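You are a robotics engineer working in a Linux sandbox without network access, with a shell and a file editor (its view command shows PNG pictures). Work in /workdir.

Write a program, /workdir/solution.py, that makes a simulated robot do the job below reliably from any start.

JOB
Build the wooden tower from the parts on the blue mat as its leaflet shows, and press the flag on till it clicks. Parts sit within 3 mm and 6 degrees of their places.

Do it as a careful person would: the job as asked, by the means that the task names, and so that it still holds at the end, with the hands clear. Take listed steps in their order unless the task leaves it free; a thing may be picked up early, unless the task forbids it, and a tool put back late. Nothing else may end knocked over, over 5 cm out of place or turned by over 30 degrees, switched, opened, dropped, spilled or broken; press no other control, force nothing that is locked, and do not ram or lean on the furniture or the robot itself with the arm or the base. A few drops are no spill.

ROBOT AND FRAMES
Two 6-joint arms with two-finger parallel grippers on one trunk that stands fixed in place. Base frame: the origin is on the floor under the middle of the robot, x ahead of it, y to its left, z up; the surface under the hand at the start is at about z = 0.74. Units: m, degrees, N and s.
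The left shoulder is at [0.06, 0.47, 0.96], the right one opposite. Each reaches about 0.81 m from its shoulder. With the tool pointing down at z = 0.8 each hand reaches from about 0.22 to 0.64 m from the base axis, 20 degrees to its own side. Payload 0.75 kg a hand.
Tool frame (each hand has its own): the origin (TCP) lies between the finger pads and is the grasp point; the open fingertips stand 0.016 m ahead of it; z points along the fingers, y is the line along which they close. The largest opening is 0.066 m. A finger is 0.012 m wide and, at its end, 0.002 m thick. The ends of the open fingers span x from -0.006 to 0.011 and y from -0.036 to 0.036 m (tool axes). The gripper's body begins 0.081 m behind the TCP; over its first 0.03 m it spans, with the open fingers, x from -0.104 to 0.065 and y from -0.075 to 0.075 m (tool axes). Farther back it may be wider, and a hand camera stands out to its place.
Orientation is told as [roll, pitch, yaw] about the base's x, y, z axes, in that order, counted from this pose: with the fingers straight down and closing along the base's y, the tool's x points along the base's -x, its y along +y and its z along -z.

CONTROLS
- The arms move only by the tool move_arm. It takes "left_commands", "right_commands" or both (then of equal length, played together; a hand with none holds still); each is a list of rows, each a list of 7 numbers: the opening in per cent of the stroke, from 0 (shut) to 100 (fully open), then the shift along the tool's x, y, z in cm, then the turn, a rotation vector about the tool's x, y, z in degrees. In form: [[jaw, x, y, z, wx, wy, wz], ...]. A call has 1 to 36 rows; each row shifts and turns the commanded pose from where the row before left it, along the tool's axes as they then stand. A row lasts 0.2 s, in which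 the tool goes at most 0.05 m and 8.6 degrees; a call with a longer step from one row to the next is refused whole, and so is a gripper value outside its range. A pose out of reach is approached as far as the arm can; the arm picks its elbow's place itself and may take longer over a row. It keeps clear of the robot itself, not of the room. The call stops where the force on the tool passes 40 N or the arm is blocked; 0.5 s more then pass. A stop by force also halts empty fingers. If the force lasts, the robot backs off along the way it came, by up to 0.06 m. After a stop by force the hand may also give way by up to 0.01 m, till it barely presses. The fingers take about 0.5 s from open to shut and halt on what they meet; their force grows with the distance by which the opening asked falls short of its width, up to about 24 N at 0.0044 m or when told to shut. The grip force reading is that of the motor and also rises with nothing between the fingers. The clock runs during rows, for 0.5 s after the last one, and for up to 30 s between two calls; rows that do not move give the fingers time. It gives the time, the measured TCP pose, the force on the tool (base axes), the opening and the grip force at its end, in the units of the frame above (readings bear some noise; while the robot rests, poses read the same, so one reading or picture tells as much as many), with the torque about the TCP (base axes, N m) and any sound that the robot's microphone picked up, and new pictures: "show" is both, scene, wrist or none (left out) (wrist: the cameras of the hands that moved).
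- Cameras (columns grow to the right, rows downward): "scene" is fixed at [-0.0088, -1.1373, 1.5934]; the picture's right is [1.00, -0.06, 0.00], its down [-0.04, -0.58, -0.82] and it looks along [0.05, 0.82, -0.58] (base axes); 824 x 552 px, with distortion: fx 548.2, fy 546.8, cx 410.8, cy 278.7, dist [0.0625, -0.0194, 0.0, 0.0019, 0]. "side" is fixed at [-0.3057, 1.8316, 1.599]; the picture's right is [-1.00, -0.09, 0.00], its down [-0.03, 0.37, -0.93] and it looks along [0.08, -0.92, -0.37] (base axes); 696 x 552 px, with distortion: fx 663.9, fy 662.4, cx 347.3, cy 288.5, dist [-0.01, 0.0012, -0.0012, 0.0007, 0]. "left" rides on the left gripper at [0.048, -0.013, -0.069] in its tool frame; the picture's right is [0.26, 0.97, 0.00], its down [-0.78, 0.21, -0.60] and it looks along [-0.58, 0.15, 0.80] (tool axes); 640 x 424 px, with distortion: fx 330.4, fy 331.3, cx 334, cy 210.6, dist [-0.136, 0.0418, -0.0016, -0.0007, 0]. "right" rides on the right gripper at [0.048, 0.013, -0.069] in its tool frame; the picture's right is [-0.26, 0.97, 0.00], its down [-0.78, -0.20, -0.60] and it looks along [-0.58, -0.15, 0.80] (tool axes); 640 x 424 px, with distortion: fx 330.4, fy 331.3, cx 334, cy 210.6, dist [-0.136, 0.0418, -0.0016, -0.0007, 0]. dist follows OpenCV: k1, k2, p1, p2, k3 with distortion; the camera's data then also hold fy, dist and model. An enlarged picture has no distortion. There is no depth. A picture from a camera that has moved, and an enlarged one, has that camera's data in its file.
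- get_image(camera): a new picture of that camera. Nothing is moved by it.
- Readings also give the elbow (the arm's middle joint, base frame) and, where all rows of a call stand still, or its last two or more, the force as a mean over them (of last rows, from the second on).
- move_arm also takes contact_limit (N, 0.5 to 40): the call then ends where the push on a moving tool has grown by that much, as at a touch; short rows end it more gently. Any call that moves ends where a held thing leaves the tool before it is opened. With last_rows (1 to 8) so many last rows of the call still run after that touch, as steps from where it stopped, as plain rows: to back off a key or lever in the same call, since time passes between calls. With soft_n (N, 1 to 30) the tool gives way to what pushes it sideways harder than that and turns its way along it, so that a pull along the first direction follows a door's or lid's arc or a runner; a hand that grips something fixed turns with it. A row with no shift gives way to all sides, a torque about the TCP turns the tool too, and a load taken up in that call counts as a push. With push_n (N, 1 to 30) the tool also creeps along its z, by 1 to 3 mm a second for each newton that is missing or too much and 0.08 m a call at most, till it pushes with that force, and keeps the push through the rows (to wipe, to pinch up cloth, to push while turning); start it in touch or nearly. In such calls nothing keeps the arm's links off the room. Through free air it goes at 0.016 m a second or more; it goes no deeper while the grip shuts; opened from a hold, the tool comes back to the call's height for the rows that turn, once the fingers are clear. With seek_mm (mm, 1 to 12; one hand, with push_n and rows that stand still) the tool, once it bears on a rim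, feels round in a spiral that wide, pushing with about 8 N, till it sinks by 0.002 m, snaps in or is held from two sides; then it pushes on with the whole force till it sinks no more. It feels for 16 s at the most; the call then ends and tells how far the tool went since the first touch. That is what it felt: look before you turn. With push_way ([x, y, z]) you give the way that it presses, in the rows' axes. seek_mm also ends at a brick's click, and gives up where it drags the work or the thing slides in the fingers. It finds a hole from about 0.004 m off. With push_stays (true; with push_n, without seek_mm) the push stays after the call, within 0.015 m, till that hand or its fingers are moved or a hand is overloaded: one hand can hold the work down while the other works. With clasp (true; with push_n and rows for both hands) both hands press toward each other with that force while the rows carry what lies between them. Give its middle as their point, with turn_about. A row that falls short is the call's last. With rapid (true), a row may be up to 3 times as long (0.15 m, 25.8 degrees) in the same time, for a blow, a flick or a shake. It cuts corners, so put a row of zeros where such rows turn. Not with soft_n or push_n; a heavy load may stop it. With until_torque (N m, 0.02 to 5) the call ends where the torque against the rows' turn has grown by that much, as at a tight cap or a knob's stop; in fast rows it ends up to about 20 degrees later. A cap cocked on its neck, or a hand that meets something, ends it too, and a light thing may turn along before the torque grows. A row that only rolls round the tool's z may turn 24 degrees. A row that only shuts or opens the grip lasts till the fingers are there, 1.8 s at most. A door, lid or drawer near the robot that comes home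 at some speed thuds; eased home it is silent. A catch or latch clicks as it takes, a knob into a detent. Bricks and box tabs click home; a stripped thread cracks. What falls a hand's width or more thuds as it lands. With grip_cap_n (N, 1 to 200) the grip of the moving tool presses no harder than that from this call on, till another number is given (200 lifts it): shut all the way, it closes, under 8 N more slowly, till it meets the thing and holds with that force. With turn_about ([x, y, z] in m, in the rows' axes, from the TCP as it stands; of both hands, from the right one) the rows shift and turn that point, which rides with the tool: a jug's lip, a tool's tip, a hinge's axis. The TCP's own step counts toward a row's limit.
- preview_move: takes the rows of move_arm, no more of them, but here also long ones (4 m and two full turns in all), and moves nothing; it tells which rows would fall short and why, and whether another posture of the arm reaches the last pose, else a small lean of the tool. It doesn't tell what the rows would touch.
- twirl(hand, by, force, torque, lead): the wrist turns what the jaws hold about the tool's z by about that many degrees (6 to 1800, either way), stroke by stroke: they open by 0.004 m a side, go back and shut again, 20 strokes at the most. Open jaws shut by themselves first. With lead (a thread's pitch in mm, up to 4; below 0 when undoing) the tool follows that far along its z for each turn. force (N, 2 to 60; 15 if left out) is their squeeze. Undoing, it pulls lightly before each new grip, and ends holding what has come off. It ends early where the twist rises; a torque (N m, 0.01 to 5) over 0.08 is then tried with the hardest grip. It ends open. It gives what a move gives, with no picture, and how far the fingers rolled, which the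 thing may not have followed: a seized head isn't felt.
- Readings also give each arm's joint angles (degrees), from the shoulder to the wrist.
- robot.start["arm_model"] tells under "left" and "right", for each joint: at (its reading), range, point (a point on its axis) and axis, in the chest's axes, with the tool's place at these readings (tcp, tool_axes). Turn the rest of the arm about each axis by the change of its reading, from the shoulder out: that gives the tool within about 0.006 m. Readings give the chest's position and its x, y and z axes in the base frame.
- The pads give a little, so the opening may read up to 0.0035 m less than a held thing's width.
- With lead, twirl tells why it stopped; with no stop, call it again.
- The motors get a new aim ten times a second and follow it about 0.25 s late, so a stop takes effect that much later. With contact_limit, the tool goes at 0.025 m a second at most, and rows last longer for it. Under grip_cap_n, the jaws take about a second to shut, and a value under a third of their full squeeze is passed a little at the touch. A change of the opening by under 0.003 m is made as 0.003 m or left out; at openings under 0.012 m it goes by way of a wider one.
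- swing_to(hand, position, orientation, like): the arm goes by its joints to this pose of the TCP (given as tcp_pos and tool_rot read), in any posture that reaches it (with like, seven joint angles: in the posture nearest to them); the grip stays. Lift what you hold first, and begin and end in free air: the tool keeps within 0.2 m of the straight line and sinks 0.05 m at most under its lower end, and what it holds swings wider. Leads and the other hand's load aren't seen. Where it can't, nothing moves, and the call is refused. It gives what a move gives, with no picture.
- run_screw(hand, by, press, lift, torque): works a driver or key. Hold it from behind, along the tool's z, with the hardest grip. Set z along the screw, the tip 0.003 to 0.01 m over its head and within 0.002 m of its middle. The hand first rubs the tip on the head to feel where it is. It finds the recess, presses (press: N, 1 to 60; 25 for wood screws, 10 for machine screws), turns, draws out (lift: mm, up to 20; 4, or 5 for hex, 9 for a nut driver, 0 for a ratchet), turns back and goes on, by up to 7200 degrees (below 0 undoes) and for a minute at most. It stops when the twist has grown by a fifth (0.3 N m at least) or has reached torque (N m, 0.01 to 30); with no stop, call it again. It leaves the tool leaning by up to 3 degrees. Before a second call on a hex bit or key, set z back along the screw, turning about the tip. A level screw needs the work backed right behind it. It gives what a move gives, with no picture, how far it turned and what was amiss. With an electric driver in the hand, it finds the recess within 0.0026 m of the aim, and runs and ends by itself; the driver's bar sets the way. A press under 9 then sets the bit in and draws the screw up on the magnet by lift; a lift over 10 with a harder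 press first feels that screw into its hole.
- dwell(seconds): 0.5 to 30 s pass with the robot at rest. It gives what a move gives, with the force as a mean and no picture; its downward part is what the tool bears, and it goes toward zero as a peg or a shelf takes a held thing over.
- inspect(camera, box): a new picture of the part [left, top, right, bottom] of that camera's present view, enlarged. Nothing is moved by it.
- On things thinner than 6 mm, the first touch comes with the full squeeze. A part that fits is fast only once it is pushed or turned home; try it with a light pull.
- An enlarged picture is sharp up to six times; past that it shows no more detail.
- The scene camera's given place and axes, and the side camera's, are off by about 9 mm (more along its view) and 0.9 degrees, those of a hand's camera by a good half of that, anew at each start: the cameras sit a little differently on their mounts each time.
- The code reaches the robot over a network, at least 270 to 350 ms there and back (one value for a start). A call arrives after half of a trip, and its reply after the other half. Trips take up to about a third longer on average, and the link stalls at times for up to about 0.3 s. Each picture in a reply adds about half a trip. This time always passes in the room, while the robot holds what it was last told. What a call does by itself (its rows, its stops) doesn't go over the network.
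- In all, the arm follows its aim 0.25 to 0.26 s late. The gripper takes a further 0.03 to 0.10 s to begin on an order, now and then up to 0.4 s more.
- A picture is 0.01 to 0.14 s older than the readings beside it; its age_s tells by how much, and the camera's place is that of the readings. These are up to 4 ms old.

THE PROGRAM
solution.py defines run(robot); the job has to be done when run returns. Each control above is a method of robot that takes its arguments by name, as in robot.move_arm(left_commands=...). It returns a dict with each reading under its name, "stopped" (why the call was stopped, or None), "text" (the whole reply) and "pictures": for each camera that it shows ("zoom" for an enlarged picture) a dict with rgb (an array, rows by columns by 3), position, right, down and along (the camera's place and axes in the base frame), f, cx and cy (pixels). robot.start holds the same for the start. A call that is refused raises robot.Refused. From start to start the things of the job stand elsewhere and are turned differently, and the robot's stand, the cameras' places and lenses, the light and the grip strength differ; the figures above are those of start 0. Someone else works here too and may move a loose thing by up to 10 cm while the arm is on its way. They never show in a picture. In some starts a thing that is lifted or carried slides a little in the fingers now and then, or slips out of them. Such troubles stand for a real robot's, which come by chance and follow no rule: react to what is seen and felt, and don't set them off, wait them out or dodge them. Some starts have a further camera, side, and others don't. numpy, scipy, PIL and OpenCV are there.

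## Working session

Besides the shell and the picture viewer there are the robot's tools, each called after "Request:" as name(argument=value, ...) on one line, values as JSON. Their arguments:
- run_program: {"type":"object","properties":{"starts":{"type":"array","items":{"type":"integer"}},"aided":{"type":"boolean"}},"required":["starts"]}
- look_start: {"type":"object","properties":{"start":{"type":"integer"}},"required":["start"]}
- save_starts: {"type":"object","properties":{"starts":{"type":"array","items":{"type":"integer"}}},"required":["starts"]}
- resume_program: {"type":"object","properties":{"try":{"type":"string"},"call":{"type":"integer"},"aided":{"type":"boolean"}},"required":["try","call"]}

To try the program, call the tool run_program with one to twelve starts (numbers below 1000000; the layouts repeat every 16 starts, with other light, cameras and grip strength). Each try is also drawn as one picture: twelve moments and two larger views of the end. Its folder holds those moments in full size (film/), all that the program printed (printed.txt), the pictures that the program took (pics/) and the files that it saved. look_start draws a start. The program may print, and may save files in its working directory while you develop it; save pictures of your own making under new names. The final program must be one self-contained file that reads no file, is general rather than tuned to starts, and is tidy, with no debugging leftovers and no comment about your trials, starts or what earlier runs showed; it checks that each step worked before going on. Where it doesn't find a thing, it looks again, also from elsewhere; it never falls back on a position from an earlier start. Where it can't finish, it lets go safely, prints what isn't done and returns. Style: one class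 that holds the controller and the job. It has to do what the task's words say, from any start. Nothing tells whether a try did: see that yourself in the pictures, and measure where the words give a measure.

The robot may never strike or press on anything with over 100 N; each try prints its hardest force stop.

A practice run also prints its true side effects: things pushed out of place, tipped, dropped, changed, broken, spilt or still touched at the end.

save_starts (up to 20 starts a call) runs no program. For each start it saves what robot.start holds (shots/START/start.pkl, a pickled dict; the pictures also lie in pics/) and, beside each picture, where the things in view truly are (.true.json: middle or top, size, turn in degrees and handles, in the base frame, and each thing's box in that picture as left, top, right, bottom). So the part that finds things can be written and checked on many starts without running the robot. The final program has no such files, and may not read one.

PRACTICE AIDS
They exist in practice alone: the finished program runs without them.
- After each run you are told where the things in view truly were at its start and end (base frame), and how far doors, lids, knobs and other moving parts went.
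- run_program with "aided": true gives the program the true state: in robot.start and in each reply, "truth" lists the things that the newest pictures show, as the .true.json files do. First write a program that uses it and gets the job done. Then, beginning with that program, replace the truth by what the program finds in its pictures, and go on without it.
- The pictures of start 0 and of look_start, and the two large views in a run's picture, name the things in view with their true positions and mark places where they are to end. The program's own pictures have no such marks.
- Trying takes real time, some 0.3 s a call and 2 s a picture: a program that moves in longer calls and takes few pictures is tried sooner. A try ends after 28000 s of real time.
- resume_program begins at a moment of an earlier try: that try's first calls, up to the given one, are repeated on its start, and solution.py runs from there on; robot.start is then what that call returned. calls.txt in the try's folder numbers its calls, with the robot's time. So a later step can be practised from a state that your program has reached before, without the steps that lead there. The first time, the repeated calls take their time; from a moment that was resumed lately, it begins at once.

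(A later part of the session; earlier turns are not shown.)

```bash
cd /workdir && wc -l src/*.py && cat src/e_ctrl.py src/i_job.py
```

```text
  132 src/a_base.py
  192 src/b_shapes.py
  252 src/c_vision.py
  170 src/d_plan.py
  245 src/e_ctrl.py
  113 src/f_look.py
  158 src/g_find.py
  122 src/h_plan.py
  315 src/i_job.py
   23 src/z_run.py
 1722 total
# ---------------------------------------------------------------- the controller and the job

FRICTION = np.array([0.33, 0.26, 0.25, 0.08, 0.07, 0.28]) * DEG
COMPLIANCE = np.array([0, 1, 1.1, 6, 1.8, 0]) * DEG / 100
STIFFNESS = np.array([200, 350, 430, 50, 120, 25]) * 1000.0
PARKED = np.array([0, -12, 100, 0, 92, 0]) * DEG
SIGHT_LINE = unit(np.array([0, -0.3, 1]))
MOST_ACTIONS, MOST_SETBACKS = 200, 25
HARDEST_PRESS = 31
HOLE_YAWS = [degrees * DEG for degrees in range(15, 90, 15)]
QUARTER_TURNS = spin(Z, np.arange(4) * np.pi / 2)

# The leaflet's steps: the part, its seats on the base, the parts that carry it, and how deep it engages.
LEAFLET = [Record(name=name, seats=QUARTER_TURNS[:count] @ pose(seat), below=below, depth=depth) for name, count, seat, below, depth in (
    ("large leg", 4, (-49, -49, 8), "base", 6),
    ("arch", 4, (0, -60, 8), "base", 6),
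    ("large deck", 1, (0, 0, 68), "large leg", 6),
    ("small leg", 4, (-27, -27, 75), "large deck", 5),
    ("small deck", 1, (0, 0, 121), "small leg", 6),
    ("wide shaft", 1, (0, 0, 128), "small deck", 5),
    ("middle shaft", 1, (0, 0, 170), "wide shaft", 8),
    ("narrow shaft", 1, (0, 0, 208), "middle shaft", 8),
    ("cabin", 1, (0, 0, 242), "narrow shaft", 8),
    ("dome", 1, (0, 0, 254), "cabin", 7),
    ("flag", 1, (0, 0, 271), "dome", 6))]

# Where the hands look over the table, and what they look for: how the parts may lie, within what spread,
# and the least score that is believed.
WIDE_STATIONS = [(370, 135), (370, 355), (590, 355), (590, 135)]
CLOSE_STATIONS = [(x, y) for x, ys in ((310, (70, 240, 410)), (470, (430, 250, 70)), (650, (80, 250, 420))) for y in ys]
LAID_OUT = Record(rests=lambda name: RESTS[name][1:3] if name == "flag" else RESTS[name][:1],
                  spread=[2, 2, 2, 0.01, 0.01, 0.05], least=0.68)
FALLEN = Record(rests=RESTS.get, spread=[2, 2, 2, 0.05, 0.05, 0.05], least=0.64)
LEANING = Record(rests=lambda name: RESTS[name] + tipped(SHAPES[name], RESTS[name], (20, 40), 6),
                 spread=[3, 3, 4, 0.12, 0.12, 0.12], least=0.6)


def sag(hand, q):
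    """By how much the joints must be aimed beyond q to bear the arm's weight there."""
    frames = arm_poses(hand, q[..., None, :] + 1e-6 * np.eye(7, 6))
    energy = sum(share * frame[..., 2, 3] for share, frame in zip((0.17, 0.105, 0.065), frames))
    return COMPLIANCE * (energy[..., :6] - energy[..., 6:]) / 1e-6


def new_part(name):
    """A part has a pose while its place on the table is known, and a seat once it is in the tower."""
    return Record(name=name, shape=SHAPES[name], pose=None, seat=None, failures=0)


class TowerBuilder:
    """Every check that fails raises a RuntimeError; the job then goes on from what the cameras show."""

    def __init__(self, robot):
        self.robot = robot
        self.arms = {hand: Record(hand=hand, error=np.zeros(6), bias=np.zeros(6), friction=FRICTION.copy(), aim=None,
                                  jaw=FULL_OPENING, held=None, parked=True) for hand in HANDS}
        self.base, self.parts = new_part("base"), [new_part(step.name) for step in LEAFLET for _ in step.seats]
        self.base.seat = np.eye(4)
        self.blue, self.clutter = np.zeros(MAP_SIZE, bool), np.full(MAP_SIZE, TABLE, "f4")
        self.mat = self.site = self.lost_at = None
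        self.base_lost = self.search_due = self.audit_due = self.clicked = False
        self.setbacks = 0
        self.note(robot.start)

    # ------------------------------------------------------------ what stands where

    def built(self):
        return [part for part in self.parts if part.seat is not None]

    def loose(self, but=None):
        return [part for part in self.parts if part.pose is not None and part is not but]

    def missing(self):
        return [part for part in self.parts if part.pose is None and part.seat is None
                and all(arm.held is not part for arm in self.arms.values())]

    def perched(self):
        """The loose parts that lie on the tower, the highest first."""
        back = inv(self.base.pose)
        parts = [part for part in self.loose() if abs(centre_of(part.shape, back @ part.pose)[:2]).max() < 75]
        return sorted(parts, key=lambda part: -part.pose[2, 3])

    def tower(self, but=None):
        parts = [self.base] + self.built() if self.base.pose is not None else []
        return [(part.shape, self.base.pose @ part.seat) for part in parts if part is not but]

    def bodies(self, but=None):
        return self.tower(but) + [(part.shape, part.pose) for part in self.loose(but)]

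    def lose(self, part, at):
        """Notes that a part, or the base, is no longer at this pose and has to be looked for."""
        if part is self.base:
            self.base_lost, self.site = True, None
        else:
            part.pose, self.lost_at, self.search_due = None, np.r_[at[:2, 3], TABLE], True

    def airspace(self):
        """The heights that a travelling hand keeps above."""
        return np.maximum(height_map(self.bodies(), TABLE, 18), self.clutter)

    # ------------------------------------------------------------ moving

    def note(self, reading):
        for hand, arm in self.arms.items():
            arm.q, arm.opening = read_joints(reading, hand), reading[hand + "_width"] * 1000
        flag_is_due = all(part.seat is not None for part in self.parts[:-1])
        self.clicked |= flag_is_due and any(word in reading.get("heard", "") for word in ("snap", "click"))
        self.reading = reading
        return reading

    def tool(self, arm):
        """Where the tool truly is."""
        return forward(arm.hand, arm.q + arm.error)

    def joints(self, arm, tool):
        """The readings at which the tool truly has this pose."""
        return backward(arm.hand, tool) - arm.error

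    def reachable(self, arm, tools):
        """Like joints, for poses that the tool is about to take."""
        q = self.joints(arm, tools)
        if joint_room(q).min() < -5 * DEG:
            raise RuntimeError(f"the {arm.hand} hand cannot reach that far")
        return q

    def anchor(self, arm):
        """Makes the commanded pose, from which all rows count, a known one: the present pose, or one close by."""
        for share in (0, 0.02, 0.05, 0.12):
            arm.aim = self.aims(arm, arm.q, 0) + share * (PARKED - arm.q)
            aim, like = forward(arm.hand, arm.aim), list(self.reading[arm.hand + "_joint angles"])
            turn = Rotation.from_rotvec(rotvec(aim @ POINTING_DOWN)).as_euler("xyz", degrees=True)
            with contextlib.suppress(self.robot.Refused):
                return self.note(self.robot.swing_to(hand=arm.hand, position=(aim[:3, 3] / 1000).tolist(),
                                                     orientation=turn.tolist(), like=like))
        raise LookupError(f"the {arm.hand} arm is stuck")

    def play(self, arm, rows):
        """Plays rows of move_arm. Returns the reason if they were not carried out as given."""
        try:
            reading = self.note(self.robot.move_arm(**{arm.hand + "_commands": rows.tolist()}))
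        except self.robot.Refused as refusal:
            return f"refused: {refusal}"
        return reading["stopped"] or ("a pose is out of reach" if "out of reach" in reading["text"] else None)

    def send(self, arm, aims):
        """Leads the commanded pose through these joint angles, a row for each or as many as it takes."""
        path = [arm.aim]
        for aim in aims:
            step = offset(*forward(arm.hand, np.array([path[-1], aim])))
            count = max(np.linalg.norm(step[:3]) / 45, np.linalg.norm(step[3:]) / (8 * DEG), 1)
            path += list(np.linspace(path[-1], aim, int(np.ceil(count)) + 1)[1:])
        poses = forward(arm.hand, np.array(path))
        steps = inv(poses[:-1]) @ poses[1:]
        rows = np.c_[np.full(len(steps), 100 * arm.jaw / FULL_OPENING).clip(0, 100), steps[:, :3, 3] / 10, rotvec(steps) / DEG]
        for some in np.array_split(rows, -(-len(rows) // 36)):
            if stopped := self.play(arm, some):
                break
        arm.aim = path[-1]
        if arm.held and arm.opening < 3:
            self.lose(arm.held, self.tool(arm))
            stopped, arm.held = f"the {arm.held.name} has slipped out", None
        if stopped:
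            self.anchor(arm)
            raise RuntimeError(stopped)

    @staticmethod
    def aims(arm, q, way):
        """What to command for these readings: beyond them by the sag, and by the friction of joints going that way."""
        weight = sag(arm.hand, q)
        return q + weight + arm.bias + (arm.friction + 0.38 * abs(weight)) * way

    def follow(self, arm, path, free=True):
        """Moves through these readings. In free air, what the arm falls short by improves the aim of the next move."""
        path = np.r_[[arm.q], path]
        way = np.sign(np.diff(path, axis=0)) * (np.ptp(path, axis=0) > 0.03 * DEG)
        aims = self.aims(arm, path, np.r_[0.8 * way[:1], way])
        self.send(arm, np.r_[aims, aims[-1:]])
        if free:
            short = (path[-1] - arm.q).clip(-0.4 * DEG, 0.4 * DEG) * (abs(path[-1] - path[0]) > 0.3 * DEG)
            arm.bias = np.clip(arm.bias + 0.15 * short, -DEG, DEG)
            arm.friction = np.clip(arm.friction + 0.1 * short * way[-1], -0.2 * DEG, 0.9 * DEG)

    def carried(self, arm):
        """Points on the hand and on what it holds, in the tool's axes."""
        points = hand_points(max(arm.jaw, arm.opening))
        return np.r_[points, apply(arm.in_hand, arm.held.shape.corners)] if arm.held else points

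    def ascent(self, arm, q):
        """Readings that take the tool straight up from q, 20 mm a step. It tilts where it must to stay in reach."""
        path, start, weight = [q], forward(arm.hand, q + arm.error), np.array([1, 1, 1, 25, 25, 25])
        low, high = np.minimum(JOINT_LOW, q), np.maximum(JOINT_HIGH, q)
        for height in np.repeat(np.arange(20, 440, 20), 2):
            miss = offset(forward(arm.hand, q + arm.error), pose(height * Z) @ start)
            slope = np.r_[jacobian(arm.hand, q + arm.error) * weight[:, None], 3 * np.eye(6)]
            q = q + lsq_linear(slope, np.r_[miss * weight, np.zeros(6)], (low - q, high - q), "bvls").x
            path.append(q)
        return np.array(path[::2])

    def travel(self, arm, tool, alone=True):
        """Takes the tool to a pose: straight up, over all that stands in the way, and straight down."""
        def deepest(heights, path):
            path = np.r_[path, (path[1:] + path[:-1]) / 2]
            return intrusion(heights, arm_points(arm.hand, path + arm.error, self.carried(arm))).max()

        for other in self.arms.values():
            if alone and other is not arm and not other.parked:
                self.park(other)
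        ascents = [self.ascent(arm, q) for q in (arm.q, self.reachable(arm, tool))]
        levels, heights, routes = np.array([self.tool(arm)[2, 3], tool[2, 3]]), self.airspace(), []
        for top in levels.min() + np.arange(0, 420, 20):
            up, down = (ascent[:1 + max(0, round((top - level) / 20))] for ascent, level in zip(ascents, levels))
            length = np.linalg.norm(offset(*forward(arm.hand, np.array([up[-1], down[-1]])))[:3])
            share = np.linspace(0, 1, 3 + int(max(length / 30, abs(down[-1] - up[-1]).max() / (6 * DEG))))
            across = up[-1] + np.outer(share - 0.1 * np.sin(2 * np.pi * share), down[-1] - up[-1])
            routes.append((deepest(heights, across), up, across, down[::-1]))
            if routes[-1][0] < 0:
                break
        _, up, across, down = min(routes, key=lambda route: route[0])
        if deepest(height_map(self.bodies(), 0, -2), np.r_[across[1:], down]) > 0:
            raise RuntimeError("the way is blocked")
        arm.parked = False
        self.follow(arm, np.r_[up[1:], across[int(len(up) == 1):], down[int(len(down) == 1):]])

    def stroke(self, arm, tool, pace=10.0, free=True):
        """Moves the tool along a straight line, by pace in each row."""
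        start = self.tool(arm)
        step = offset(start, tool)
        count = int(np.ceil(max(np.linalg.norm(step[:3]) / pace, np.linalg.norm(step[3:]) / (5 * DEG), 1)))
        self.follow(arm, self.reachable(arm, nudge(start, np.outer(np.arange(1, count + 1) / count, step))), free)

    def settle(self, arm, tool, point, tolerance):
        """Strokes to a pose till the given point of the tool is there within the tolerances along x, y and z."""
        for _ in range(5):
            self.stroke(arm, tool, 6)
            if (abs(offset(self.tool(arm), tool, point)) < np.r_[tolerance, [1.2 * DEG] * 3]).all():
                break

    def grip(self, arm, opening):
        arm.jaw = min(opening, FULL_OPENING)
        self.send(arm, [arm.aim] * 2)

    def park(self, arm):
        self.travel(arm, forward(arm.hand, PARKED), alone=False)
        arm.parked = True


    # ------------------------------------------------------------ handling a part

    def pick(self, plan):
        """Closes the fingers on a part."""
        arm, part, grasp, planned = plan.arm, plan.part, plan.grasp, plan.part.pose
        arm.jaw, stand_off = plan.opening, grasp @ pose(-STAND_OFF * Z)
        part.failures += 1
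        self.travel(arm, part.pose @ stand_off)
        for _ in range(3):
            before = part.pose = settled(part.pose)
            self.check(arm, part, [3, 3, 2, 0.012, 0.012, 0.05] if before[2, 2] > 0.999 else [3, 3, 2, 0.04, 0.04, 0.05])
            if (abs(offset(planned, part.pose)) > [12, 12, 12, 0.2, 0.2, 0.2]).any():
                raise RuntimeError(f"the {part.name} has moved")
            if (abs(offset(before, part.pose, apply(grasp, PAD[None])[0])) < [3, 3, 3, 0.06, 0.06, 0.06]).all():
                break
            self.stroke(arm, part.pose @ stand_off)
        self.stroke(arm, part.pose @ grasp @ pose(-12 * Z))
        self.settle(arm, part.pose @ grasp, PAD, [1.3, 1.3, 1.3])
        arm.in_hand = inv(self.tool(arm)) @ part.pose @ grasp @ inv(plan.square_on)
        self.grip(arm, 0)
        if not plan.width - 4 < arm.opening < plan.opening - 5:
            self.grip(arm, plan.opening)
            self.stroke(arm, part.pose @ stand_off, free=False)
            raise RuntimeError(f"the fingers have missed the {part.name}")
        arm.held, arm.taken_from, part.pose = part, part.pose, part.pose if part is self.base else None
        part.failures -= 1

    def let_go(self, arm, spare=11):
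        arm.held = None
        self.grip(arm, arm.opening + spare)
        self.stroke(arm, self.tool(arm) @ pose(-STAND_OFF * Z), free=False)

    def release(self, arm):
        """Lets go, and looks at how the part has come to rest."""
        part = arm.held
        part.pose = self.tool(arm) @ arm.in_hand
        self.let_go(arm)
        self.check(arm, part, [2, 2, 2, 0.03, 0.03, 0.03])

    def set_down(self, arm, goal):
        """Puts the held part on the table."""
        self.travel(arm, pose(25 * Z) @ goal @ inv(arm.in_hand))
        self.check_held(arm)
        self.stroke(arm, pose(10 * Z) @ goal @ inv(arm.in_hand))
        self.stroke(arm, pose(-2 * Z) @ goal @ inv(arm.in_hand), 4, free=False)
        if (self.tool(arm) @ arm.in_hand - goal)[2, 3] > 6:
            raise RuntimeError(f"the {arm.held.name} does not come down on the table")
        self.release(arm)

    def slide_base(self):
        """Pinches the base's rim and slides it to the site. Where no pinch gets it there, it stays."""
        plan = self.plan([self.base], [self.site], GRASPS["base"])
        if plan is None:
            self.site = self.base.pose
            return
        self.pick(plan)
        height = (self.tool(plan.arm) @ plan.arm.in_hand)[2, 3] - TABLE + 1
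        self.stroke(plan.arm, pose(height * Z) @ self.site @ inv(plan.arm.in_hand), 6, free=False)
        self.release(plan.arm)

    def find_hole(self, arm):
        """Shows the dome's underside to the other hand's camera, to learn how its square hole is turned."""
        def best(mover, tools, merit):
            slack = joint_room(self.joints(mover, tools))
            costs = np.where(slack > 2 * DEG, -10 * (merit + slack.clip(None, 15 * DEG)), np.inf)
            return tools[varied(costs, arm.held.failures).argmin()]

        other = next(other for other in self.arms.values() if other is not arm)
        side, shape, twists = np.sign(SHOULDER[other.hand][1]), arm.held.shape, np.arange(0, 360, 15)
        spot = np.array([self.base.pose[0, 3] + 110, 0, TABLE + 370])
        swing, roll, twist = grid(np.arange(-30, 31, 15), np.arange(60, 101, 10), twists).T * DEG
        tools = pose(spot) @ spin(Z, swing) @ spin(X, side * roll) @ spin(Z, twist) @ inv(arm.in_hand)
        self.travel(arm, best(arm, tools, 0.3 * roll.clip(None, 90 * DEG) - 0.1 * abs(swing)))
        dome, ahead = self.tool(arm) @ arm.in_hand, apply(other.mount, 200 * SIGHT_LINE[None])[0]
        swing, pitch, twist = grid(np.arange(-45, 46, 15), np.arange(40, 101, 10), twists).T * DEG
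        tools = pose(dome[:3, 3]) @ spin(Z, swing) @ spin(X, -side * pitch) @ spin(Z, twist) @ POINTING_DOWN @ pose(-ahead)
        other.jaw = FULL_OPENING
        self.travel(other, best(other, tools, unit(dome[:3, 3] - (tools @ other.mount)[:, :3, 3]) @ dome[:3, 2]), alone=False)
        view = self.zoom(other, apply(dome, shape.corners), 22)
        fingers = [(digit, inv(dome) @ at) for digit, at in fingers_at(self.tool(arm), arm.opening)]
        found = search(view, shape, dome, [6, 6, 6, 0.02, 0.02, 0.02], attached=fingers)
        cover = [(digit, found.pose @ at) for digit, at in fingers]
        fits = [fit(view, shape, found.pose @ spin(Z, yaw), [4, 4, 4, 0.1, 0.1, 0.1], (4, 3, 2, 1.4, 1, 1), cover=cover)
                for yaw in np.arange(-45, 45, 15) * DEG]
        hole = max(fits, key=lambda f: f.score)
        self.park(other)
        if hole.score < 0.5:
            raise RuntimeError("the dome's hole does not show")
        arm.in_hand = arm.in_hand @ spin(Z, heading(inv(dome) @ hole.pose))

    def vantage(self, arm, hover, support):
        """A pose near the hover from which the camera sees past the held part onto its support."""
        shifts = np.r_[[0 * Z], [spin(Z, turn)[:3, 0] * reach for reach in (25, 50, 90) for turn in np.arange(0, 360, 45) * DEG]]
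        tools, heights, merits = pose(shifts) @ hover, height_map(self.bodies(), TABLE, 7), []
        for tool, shift in zip(tools, shifts):
            way = pose(np.outer((0.35, 0.7, 1), shift)) @ hover
            clear = joint_room(self.joints(arm, tool)) > 2 * DEG and intrusion(heights, apply(way, self.carried(arm))).max() < 0
            cover = fingers_at(tool, arm.opening) + [(arm.held.shape, tool @ arm.in_hand)]
            seen = len(edge_points(moved(arm.lens, tool), support, cover).points) if clear or not shift.any() else 0
            merits.append(np.log(seen + 0.1) - np.linalg.norm(shift) / 80)
        return tools[np.argmax(merits)]

    def sight(self, arm, step, seat):
        """Looks at the held part and its support in one picture. Returns the pose that the part is to have."""
        seats = [(part.shape, part.seat) for part in self.built()]
        below = [(part.shape, part.seat) for part in self.built() if part.name == step.below] or [(self.base.shape, np.eye(4))]
        support = [(shape, self.base.pose @ at) for shape, at in below]
        self.travel(arm, self.vantage(arm, self.base.pose @ pose((step.depth + 20) * Z) @ seat @ inv(arm.in_hand), support))
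        held = (arm.held.shape, self.tool(arm) @ arm.in_hand)
        view = self.zoom(arm, np.concatenate([apply(at, shape.corners) for shape, at in support + [held]]), 10)
        if not self.check_held(arm, view):
            raise RuntimeError(f"the {arm.held.name} is not as it was in the fingers")
        cover = [(arm.held.shape, self.tool(arm) @ arm.in_hand)] + [(part.shape, part.pose) for part in self.loose()]
        tower = search(view, self.base.shape, self.base.pose, [3, 3, 2, 0.004, 0.004, 0.015], cover, seats)
        (shape, first), guess = below[0], tower.pose @ below[0][1]
        cover += [(s, tower.pose @ at) for s, at in [(self.base.shape, np.eye(4))] + seats if s is not shape]
        found = search(view, shape, guess, [1.2, 1.2, 0.5, 0.005, 0.005, 0.02], cover, [(s, inv(first) @ at) for s, at in below[1:]])
        if min(tower.score, found.score) < 0.5:
            self.lose(self.base, None)
            raise RuntimeError("the tower is not where it was")
        self.base.pose = level(tower.pose)
        goal = self.base.pose @ seat
        goal[:3, 3] = (found.pose @ inv(first) @ seat)[:3, 3]
        return goal

    def insert(self, arm, goal, depth):
        """Lowers the held part into its seat, circling where it meets the rim. Tells whether it went in."""
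        def tool(place):
            return goal @ pose(place) @ inv(arm.in_hand)

        def place():
            return (inv(goal) @ self.tool(arm) @ arm.in_hand)[:3, 3]

        def goes_in():
            if place()[2] < depth - 1.8:
                self.stroke(arm, tool(-3 * Z), 3, free=False)
            return place()[2] < depth / 2 or self.clicked

        self.stroke(arm, tool((depth + 20) * Z), 15)
        self.stroke(arm, tool((depth + 11) * Z))
        turns, middle = np.arange(16) * np.pi / 4, np.zeros(3)
        for radius, push in ((1.2, 2.5), (1.7, 1.5), (2.2, 2.5), (2.8, 1), (1.7, 3.5)):
            self.settle(arm, tool((depth + 4) * Z), arm.in_hand[:3, 3], [0.7, 0.7, 2.5])
            self.stroke(arm, tool(middle + (depth - 3.5) * Z), 3.8, free=False)
            if goes_in():
                return True
            levels = place()[2] - np.linspace(0.5, push, len(turns))
            helix = np.r_[np.c_[radius * np.cos(turns), radius * np.sin(turns), levels], [(levels[-1] - 1) * Z]]
            self.follow(arm, self.reachable(arm, tool(middle + helix)), free=False)
            if goes_in():
                return True
            middle = np.clip(middle - 0.6 * place() * [1, 1, 0], -2, 2)
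        return False

    def leave_seated(self, arm):
        """Lets go of a part in its seat. The tower is checked if that seems amiss, or if a step is complete."""
        part, at = arm.held, self.tool(arm) @ arm.in_hand
        part.seat = arm.seat
        self.let_go(arm)
        found = self.close_look(arm, part, at, [2, 2, 2, 0.03, 0.03, 0.03])
        complete = all(other.seat is not None for other in self.parts if other.name == part.name)
        self.audit_due = complete or found.score < 0.55 or not sits(offset(self.base.pose @ part.seat, found.pose), 5)

    def seat(self, arm, step, seats):
        """Puts the held part into the handiest of the seats."""
        part = arm.held
        for _ in range(4):
            choice = self.handiest(arm, self.base.pose @ seats)
            if choice is None:
                raise RuntimeError(f"the {part.name} cannot be seated as it is held")
            arm.seat = seats[choice]
            goal = self.sight(arm, step, arm.seat)
            if self.handiest(arm, goal[None]) is None:
                continue
            home = self.insert(arm, goal, step.depth) and self.check_held(arm)
            if self.clicked or home and sits(offset(goal, self.tool(arm) @ arm.in_hand), step.depth):
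                return self.leave_seated(arm)
            self.stroke(arm, pose((step.depth + 12) * Z) @ self.tool(arm), 5, free=False)
        raise RuntimeError(f"the {part.name} does not go in")

    def put_aside(self, arm):
        """Frees the hand after a setback."""
        part = arm.held
        if self.clicked:
            return self.leave_seated(arm)
        if part is self.base:
            return self.release(arm)
        part.failures += 1
        self.grip(arm, 0)
        for at in (np.eye(4), arm.taken_from, POINTING_DOWN @ arm.in_hand):
            stops = self.stops(part, [grounded(part.shape, at)])
            choice = self.handiest(arm, stops)
            if choice is not None:
                return self.set_down(arm, stops[choice])
        raise LookupError(f"there is no room for the {part.name}")

    def press(self, arm):
        """Presses the fingertips straight down, harder and harder, till something clicks or gives way."""
        start, sideways = self.tool(arm), np.zeros(3)
        for force in range(4, 64, 4):
            miss = offset(self.tool(arm), start, PAD)
            if self.clicked or miss[2] > 8 or self.reading[arm.hand + "_wrist_force"][2] > HARDEST_PRESS:
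                break
            slope, sideways = jacobian(arm.hand, arm.q), sideways + 0.6 * miss[:3] * [1, 1, 0]
            push = sideways - force * Z
            strain = slope.T @ np.r_[push, np.cross(start[:3, :3] @ PAD, push)] / STIFFNESS
            q = self.joints(arm, pose(-miss[2] * Z) @ start)
            self.send(arm, [self.aims(arm, q, np.tanh(strain / (0.2 * DEG))) + strain] * 3)
        self.follow(arm, [arm.q], free=False)

    def press_flag(self):
        """Pinches the flag's pole, with the fingertips on its foot, and presses it home."""
        flag, self.audit_due = self.parts[-1], True
        at = self.base.pose @ flag.seat
        costs = varied(self.effort(self.room(flag, 2), at @ PRESSES.tools, PRESSES.openings), self.setbacks)
        if np.isinf(costs.min()):
            raise LookupError("the flag cannot be reached")
        hand, k = np.unravel_index(costs.argmin(), costs.shape)
        arm, pinch = self.arms[HANDS[hand]], PRESSES.tools[k]
        arm.jaw = 30
        self.travel(arm, at @ pinch @ pose(-STAND_OFF * Z))
        found = self.close_look(arm, flag, at, [3, 3, 2, 0.015, 0.015, 0.05])
        if found.score < 0.55:
            raise RuntimeError("the flag is not where it was")
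        self.stroke(arm, found.pose @ pinch @ pose(-12 * Z))
        self.settle(arm, found.pose @ pinch, PAD, [1, 1, 1.3])
        self.grip(arm, 0)
        self.press(arm)
        self.let_go(arm, 30)
        if not self.clicked:
            raise RuntimeError("the flag does not click")

    # ------------------------------------------------------------ the job

    def prepare(self):
        """Calibrates the arms, and finds the base, the parts and the mat."""
        for arm in self.arms.values():
            self.anchor(arm)
            arm.parked = False
        self.calibrate()
        self.survey(WIDE_STATIONS, 450, -0.25, LAID_OUT)
        self.survey(CLOSE_STATIONS, 380, 0.3, LAID_OUT)
        self.find_missing()
        self.map_mat()

    def move_away(self, part, reserved=False):
        """Carries a part that is in the way to a free place."""
        plan = self.plan_carry([part], self.stops(part, onward_rests(part.name, part.pose), reserved))
        self.pick(plan)
        self.set_down(plan.arm, plan.goal)

    def build_on(self, step, parts):
        """Carries one of the parts to a free seat of the step, or to a stop on the way."""
        taken = [part.seat[:3, 3] for part in self.built()]
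        turns = SHAPES[step.name].alike if len(step.seats) > 1 else QUARTER_TURNS
        seats = np.concatenate([seat @ turns for seat in step.seats if not any(np.allclose(seat[:3, 3], at) for at in taken)])
        plan = self.plan_carry(parts, self.base.pose @ seats, HOLE_YAWS if step.name == "dome" else ())
        self.pick(plan)
        if not plan.last:
            return self.set_down(plan.arm, plan.goal)
        if step.name == "dome":
            self.find_hole(plan.arm)
        self.seat(plan.arm, step, seats)

    def carry_on(self):
        """Makes the next carry: clears the tower, brings the base within reach, or follows the leaflet."""
        step = next(step for step in LEAFLET if any(part.name == step.name and part.seat is None for part in self.parts))
        self.site = self.choose_site() if self.site is None else self.site
        off_site = len(self.built()) < 8 and (abs(offset(self.base.pose, self.site)) > [15, 15, 15, 0.15, 0.15, 0.15]).any()
        topmost, due = self.perched()[:1], [part for part in self.loose() if part.name == step.name]
        if topmost and (off_site or topmost[0].name != step.name):
            self.move_away(topmost[0])
        elif off_site:
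            swept, in_the_way = self.corridor(self.site)
            self.move_away(in_the_way[0], swept) if in_the_way else self.slide_base()
        elif due:
            self.build_on(step, topmost or due)
        else:
            self.find_missing(thorough=True)
            if not any(part.name == step.name for part in self.loose()):
                raise LookupError(f"a {step.name} is nowhere to be seen")

    def advance(self):
        """Does the one thing that is due next. Tells whether there was any."""
        holder = next((arm for arm in self.arms.values() if arm.held), None)
        if holder:
            self.put_aside(holder)
        elif self.mat is None:
            self.prepare()
        elif self.base_lost:
            self.find_base()
        elif self.audit_due and self.built():
            self.audit()
        elif self.clicked:
            return False
        elif self.search_due:
            self.find_missing()
        elif len(self.built()) == len(self.parts):
            self.press_flag()
        else:
            self.carry_on()
        return True

    def build(self):
        for _ in range(MOST_ACTIONS):
            try:
                if not self.advance():
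                    return
            except (RuntimeError, self.robot.Refused) as setback:
                print("Setback:", setback)
                self.setbacks, self.audit_due = self.setbacks + 1, True
                if self.setbacks > MOST_SETBACKS:
                    raise
```

```bash
cd /workdir && cat src/h_plan.py src/d_plan.py
```

```text
    # ------------------------------------------------------------ planning

    def map_mat(self):
        """Outlines the mat. Off it, and away from the parts, other things may stand: the farther, the taller."""
        _, labels, sizes, _ = cv2.connectedComponentsWithStats(self.blue.astype(np.uint8))
        mat = np.argwhere(labels == 1 + sizes[1:, cv2.CC_STAT_AREA].argmax()) + MAP_CORNER
        self.mat, x = outline(mat), MAP_CORNER[0] + np.arange(MAP_SIZE[0])[:, None]
        away = distance_from(self.mat | (height_map(self.bodies(), 0, 15) > 0) | (x < mat[:, 0].min()))
        self.clutter = (TABLE + np.minimum(1.3 * away, np.where(x > mat[:, 0].max(), 250, 130))).astype("f4")

    def room(self, but, margin):
        """Height maps of what the hand must keep off by the margin, and of what it had better keep off."""
        loose, tower = [(part.shape, part.pose) for part in self.loose(but)], self.tower(but)
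        return Record(hard=np.maximum(height_map(loose, TABLE + margin - 1, margin + 1.5), height_map(tower, 0, margin)),
                      soft=height_map(loose + tower, TABLE, 8))

    def effort(self, room, tools, openings):
        """How awkward these tool poses are for either arm; infinite where they are out of reach or blocked."""
        costs, tilt = np.full((2, len(tools)), np.inf), np.arccos(np.clip(-tools[:, 2, 2], -1, 1))
        wrists = tools[:, :3, 3] - HAND_LENGTH * tools[:, :3, 2]
        for cost, arm in zip(costs, self.arms.values()):
            able = np.flatnonzero((tilt < 65 * DEG) & (np.linalg.norm(wrists - SHOULDER[arm.hand], axis=1) < 605))
            if not len(able):
                continue
            q = self.joints(arm, np.array([tools[able], tools[able] @ pose(-STAND_OFF * Z), pose(40 * Z) @ tools[able]]))
            slack = joint_room(q).min(0)
            able, q, slack = (values[slack > 0.5 * DEG] for values in (able, q[0], slack))
            if not len(able):
                continue
            points = arm_points(arm.hand, q + arm.error, hand_points(openings[able]))
            depth = np.max([intrusion(room.hard, points - back * tools[able, None, :3, 2]) for back in (0, 12, 24, 36)], 0)
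            nearness = intrusion(room.soft, points).clip(0, 10) / 5 + intrusion(self.clutter, points).clip(0) / 12
            cost[able] = np.where(depth > 0, np.inf, (tilt[able] / (30 * DEG)) ** 2 + 8 * DEG / slack + nearness)
        return costs

    def stops(self, part, rests, reserved=False):
        """Places on the mat, well clear of all else, for a part in each of these resting poses."""
        span = max(span_of(part.shape, rest) for rest in rests)
        clear = distance_from((height_map(self.bodies(part), 0, 0) > 0) | reserved) - span
        spots = grid(np.arange(280, 640, 10), np.arange(-450, 451, 10), [TABLE])
        spots = spots[(distance_from(~self.mat)[cells(spots)] > 15) & (clear[cells(spots)] > 10)]
        merit = clear[cells(spots)].clip(0, 25) - abs(spots[:, 0] - 340) / 15 - abs(abs(spots[:, 1]) - 150) / 40
        chosen = []
        for spot in spots[np.argsort(-merit)]:
            if len(chosen) < 12 and all(np.linalg.norm(spot - other) > 45 for other in chosen):
                chosen.append(spot)
        turns = spin(Z, np.arange(0, 360, 20) * DEG)
        return np.array([pose(spot) @ turns @ rest for spot in chosen for rest in rests]).reshape(-1, 4, 4)

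    def corridor(self, site):
        """What the base sweeps on its way to a site, and the loose parts that stand in it."""
        way = nudge(self.base.pose, np.outer(np.linspace(0, 1, 5), offset(self.base.pose, site)))
        swept = distance_from(outline(apply(way, square(150, 0)).reshape(-1, 3))) < 12
        return swept, [part for part in self.loose() if swept[cells(apply(part.pose, part.shape.points))].any()]

    def choose_site(self):
        """A place for the tower where both hands reach all seats, with few parts in the way."""
        yaw = np.round(heading(self.base.pose) / (np.pi / 2)) * np.pi / 2
        sites = pose(grid((355, 370, 385, 400, 415), (-20, 0, 20, 40, 60), [TABLE]), yaw * Z)
        return min(sites, key=lambda site: len(self.corridor(site)[1]) + site[0, 3] / 25 + abs(site[1, 3] - 20) / 40)

    def plan(self, parts, goals, grasps, may_stop=False, yaws=()):
        """The first carry of the easiest way for one of the parts to one of the goals, by way of stops where need be.

        The way has to serve also with the goals turned by any of the yaws. Returns None if there is no way.
        """
        def costs(room, poses, tools):
            return np.array([self.effort(room, at @ tools, grasps.openings) for at in poses]).reshape(-1, 2, len(tools))

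        best, least = None, np.inf
        for with_stops in (False, True)[:1 + may_stop]:
            for part in parts:
                room, sunk = self.room(part, 2), max(0, TABLE - apply(part.pose, part.shape.corners)[:, 2].min())
                start = varied(costs(room, [pose(sunk * Z) @ part.pose], grasps.tools), part.failures)
                if start.min() + with_stops * STOP_EFFORT >= least:
                    continue
                stops = self.stops(part, onward_rests(part.name, part.pose)) if with_stops else []
                to_go = finish = costs(room, goals, grasps.square_on)
                for yaw in yaws:
                    to_go = finish = np.maximum(finish, costs(room, goals @ spin(Z, yaw), grasps.square_on).min(0))
                pause = costs(room, stops, grasps.square_on)
                for _ in range(2):
                    onward = (pause + to_go.min(0, initial=np.inf)).min((1, 2), keepdims=True) + STOP_EFFORT
                    to_go = np.r_[finish, pause + onward]
                total = start + to_go
                if total.min(initial=np.inf) < least:
                    least, (target, hand, k) = total.min(), np.unravel_index(total.argmin(), total.shape)
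                    best = Record(part=part, arm=self.arms[HANDS[hand]], grasp=grasps.tools[k], square_on=grasps.square_on[k],
                                  width=grasps.widths[k], opening=grasps.openings[k], effort=least,
                                  goal=[*goals, *stops][target], last=target < len(goals))
            if least < STOP_EFFORT + 2:
                break
        return best

    def makeshifts(self, part):
        """Plans that help on: to let a part tip upright, to lay it on its side, or to fetch it with a twisted grasp."""
        up, grasps = part.pose[2, 2], GRASPS[part.name]
        choices = [tipped(part.shape, [np.eye(4)], [degrees], 4) for degrees in (20, 45, 70) if up < 0.9]
        for rests in [[rest] for rest in RESTS[part.name] if up < -0.9 and abs(rest[2, 2]) < 0.5] + choices:
            yield self.plan([part], self.stops(part, rests), grasps, may_stop=True)
        goals = self.stops(part, onward_rests(part.name, part.pose)[-1:])
        if self.plan([part], goals, grasps) is None:
            for degrees in (8, 16, 24, 32):
                yield self.plan([part], goals, twisted_grasps(part.name, part.pose, degrees))

    def plan_carry(self, parts, goals, yaws=()):
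        """Like plan, with a makeshift where there is no proper way."""
        grasps = GRASPS[parts[0].name]
        best = yaws and self.plan(parts, goals, grasps, True, yaws) or self.plan(parts, goals, grasps, True)
        if best:
            return best
        for makeshift in filter(None, itertools.chain(*map(self.makeshifts, parts))):
            makeshift.last = False
            return makeshift
        raise LookupError(f"there is no way to carry the {parts[0].name}")

    def handiest(self, arm, goals):
        """The index of the goal at which the held part is most easily put down, or None if all are barred."""
        costs = self.effort(self.room(arm.held, -1), goals @ inv(arm.in_hand), np.full(len(goals), arm.opening + 10))
        costs = varied(costs[HANDS.index(arm.hand)], arm.held.failures)
        return costs.argmin() if np.isfinite(costs).any() else None
# ---------------------------------------------------------------- grasps and free room

TABLE, NEAR_EDGE = 740.0, 235
TRUNK_FRONT, TRUNK_TOP = 180, 848
PAD = np.array([3.5, 0, 13])
STAND_OFF = 36
STOP_EFFORT = 5
MAP_CORNER, MAP_SIZE = np.array([100, -700]), np.array([800, 1400])
HAND_BOXES = [((-39, -79, -100), (30, 79, -69)), ((-42, -29, -132), (19, 29, -82)), ((-116, -28, -137), (-40, 28, -89)),
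              ((37, -28, -94), (67, 28, -64)), ((-39, -39, -240), (39, 39, -130))]


def shell(low, high, spacing):
    """Points on the faces of a box."""
    points = grid(*(np.linspace(a, b, 2 + int((b - a) / spacing)) for a, b in zip(low, high)))
    return points[((points == low) | (points == high)).any(1)]


def skin(solid):
    """Points on the faces of a solid that is given by two rings of four corners."""
    u, v, w = grid(np.linspace(0, 1, 4), (0, 1), np.linspace(0, 1, 6)).T
    ring = np.c_[(1 - u) * (1 - v), u * (1 - v), u * v, (1 - u) * v]
    return np.c_[ring * (1 - w[:, None]), ring * w[:, None]] @ solid


FINGER_POINTS = np.concatenate([skin(solid) for shape in FINGERS.values() for solid in shape.solids])
HAND_POINTS = np.concatenate([FINGER_POINTS] + [shell(*box, 16) for box in HAND_BOXES])
SPREADING = np.outer(np.repeat([-0.5, 0.5, 0], [len(FINGER_POINTS) // 2] * 2 + [len(HAND_POINTS) - len(FINGER_POINTS)]), Y)
FOREARM_POINTS = grid(np.arange(-280, 0, 14), (-33, 0, 33), (-33, 0, 33))


def hand_points(opening):
    return HAND_POINTS + np.multiply.outer(opening, SPREADING)


def arm_points(hand, q, carried):
    """Points on the forearm and points that ride with the tool, at the joint angles q."""
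    _, wrist, tool = arm_poses(hand, q)
    return np.concatenate([apply(tool, carried), apply(wrist, FOREARM_POINTS)], -2)


def unblocked(shape, tools, square_on, widths, openings):
    """Those of the grasps whose open fingers get past the part itself."""
    openings, blocked = np.minimum(openings, FULL_OPENING), False
    fingers, corners = hand_points(openings)[:, :len(FINGER_POINTS)], shape.points[shape.kind != PRINTED][::3]
    for back in (0, 8, 18):
        blocked |= within(shape, apply(tools, fingers - back * Z), 1).any(1)
        for side, digit in FINGERS.items():
            at = tools @ pose(np.outer(side * openings / 2, Y) - back * Z)
            blocked |= within(digit, apply(inv(at), corners), 1).any(1)
    free = ~blocked
    return Record(tools=tools[free], square_on=square_on[free], widths=widths[free], openings=openings[free])


def make_grasps(shape, pinches):
    """Tool poses in a part's axes. A pinch is a point, the line along which the fingers close, and the width there."""
    tools, widths = [], []
    about = spin(Y, np.arange(0, 360, 10) * DEG)[:, None] @ POINTING_DOWN @ spin(Z, np.array([0, np.pi])) @ pose(-PAD)
    lowest = apply(about, FINGER_POINTS[FINGER_POINTS[:, 2] > 15])[..., 2].min(-1)
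    about = pose(np.multiply.outer((lowest[0, 0] - lowest).clip(0), Z)) @ about
    for point, line, width in pinches:
        frame = pose(point, Rotation.align_vectors([line], [Y])[0].as_rotvec())
        tools += list((shape.alike[:, None, None] @ frame @ about).reshape(-1, 4, 4))
        widths += [width] * (len(tools) - len(widths))
    keep = np.unique(np.round(tools, 3) + 0.0, axis=0, return_index=True)[1]
    tools, widths = np.array(tools)[keep], np.array(widths)[keep]
    return unblocked(shape, tools, tools, widths, widths + 10)


def twisted_grasps(name, at, degrees):
    """A resting part's grasps, twisted in six ways. The part turns square to the fingers as they shut."""
    grasps, axes = GRASPS[name], np.array([X, Y, Z, -X, -Y, -Z])
    twists = degrees * np.c_[np.outer(axes[:, 2] == 0, Z / 6), DEG * axes]
    tools = inv(at) @ nudge((at @ grasps.tools)[:, None], twists, PAD).reshape(-1, 4, 4)
    square_on, widths = (np.repeat(values, len(axes), axis=0) for values in (grasps.tools, grasps.widths))
    return unblocked(SHAPES[name], tools, square_on, widths, widths + 12 + (widths + 20) * degrees * DEG / 2)


def leaning(point, lean, width):
    return [(point, np.r_[axis[:2] * np.cos(lean), -np.sin(lean)], width) for axis in (X, Y)]


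def all_round(height, width, degrees):
    return [((0, 0, height), (np.cos(angle), np.sin(angle), 0), width) for angle in np.array(degrees) * DEG]


PINCHES = {
    "base": [((0, 70.7, 12), Y, 8.6), ((49, 70.2, 12), Y, 9.6), ((-49, 70.2, 12), Y, 9.6)],
    "large leg": leaning((8.7, 8.7, 42), 18 * DEG, 25),
    "arch": [((0, 0, 38), Y, 11.8), ((0, 0, 19), X, 54), ((21.7, 0, 19), X, 9.8), ((20, 0, 26), (0.92, 0, 0.39), 9.4)],
    "large deck": [((0, 31.5, 5.5), Y, 37)],
    "small leg": leaning((5, 5, 32), 15 * DEG, 16),
    "small deck": [((0, 0, 5.5), Y, 58)],
    "wide shaft": [((0, 0, 28), Y, 30)],
    "middle shaft": [((0, 0, 24), Y, 23)],
    "narrow shaft": [((0, 0, 21), Y, 18)],
    "cabin": [((0, 0, 7.5), Y, 26)],
    "dome": all_round(7.5, 19, range(0, 90, 30)),
    "flag": all_round(6.5, 14, range(-80, 81, 20)),
}
GRASPS = {name: make_grasps(SHAPES[name], pinches) for name, pinches in PINCHES.items()}
PRESSES = make_grasps(SHAPES["flag"], all_round(17.5, 2, range(70, 111, 10)))


def onward_rests(name, at):
    """How a part may be set down on its way: upright or, if it is not, as it lies."""
    return RESTS[name][:1] + [grounded(SHAPES[name], at)] * int(at[2, 2] < 0.9)


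def level(t):
    """The upright pose on the table that is nearest to t."""
    return pose([*t[:2, 3], TABLE], heading(t) * Z)


def settled(t):
    """The level pose in place of one that is nearly so."""
    return level(t) if t[2, 2] > np.cos(4 * DEG) and abs(t[2, 3] - TABLE) < 6 else t


def sits(miss, depth):
    """Whether a part that is off its place by this offset is in a seat of that depth."""
    return (abs(miss) < [2.6, 2.6, depth / 2 + 0.7, 4 * DEG, 4 * DEG, 5 * DEG]).all()


def varied(costs, failures):
    """Costs with a scatter that grows with the number of failures, so that another way gets its turn."""
    return costs + min(failures, 8) * np.random.default_rng(failures).random(costs.shape)


def cells(points):
    return tuple(np.moveaxis((points[..., :2] - MAP_CORNER).clip(0, MAP_SIZE - 1).astype(int), -1, 0))


def height_map(bodies, floor, margin):
    """The height of what stands on each square millimetre, with all bodies grown by the margin."""
    heights = np.full(MAP_SIZE, floor, "f4")
    heights[:TRUNK_FRONT - MAP_CORNER[0]] = TRUNK_TOP
    for shape, at in bodies:
        for solid, planes in zip(shape.solids, shape.planes @ inv(at)):
            rows, columns = (slice(max(c.min() - int(margin) - 1, 0), c.max() + int(margin) + 2) for c in cells(apply(at, solid)))
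            patch = heights[rows, columns]
            x, y = np.indices(patch.shape)[..., None] + (MAP_CORNER + [rows.start, columns.start] + 0.5)[:, None, None, None]
            upward = planes[:, 2] > -1e-6
            levels = (margin - planes[:, 3] - x * planes[:, 0] - y * planes[:, 1]) / np.where(upward, planes[:, 2] + 2e-6, planes[:, 2])
            top = levels[..., upward].min(2)
            np.maximum(patch, top * (top > levels[..., ~upward].max(2)), out=patch)
    return heights


def intrusion(heights, points):
    """How far the deepest of a set of points lies under the heights."""
    return (heights[cells(points)] - points[..., 2]).max(-1)


def on_table(view, mask):
    """A mask of a picture as a map of the table."""
    spots = grid(*(corner + np.arange(size) for corner, size in zip(MAP_CORNER, MAP_SIZE)), [TABLE])
    return cv2.remap(mask.astype(np.uint8), project(view, spots)[0].astype("f4").reshape(*MAP_SIZE, 2), None, cv2.INTER_NEAREST) > 0


def outline(points):
    """The map's cells in the convex hull of the points."""
    hull = cv2.convexHull(np.transpose(cells(points)[::-1]).astype(np.int32).copy())
    return cv2.fillConvexPoly(np.zeros(MAP_SIZE, np.uint8), hull, 1) > 0


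def distance_from(taken):
    return cv2.distanceTransform((~taken).astype(np.uint8), cv2.DIST_L2, 5)
```

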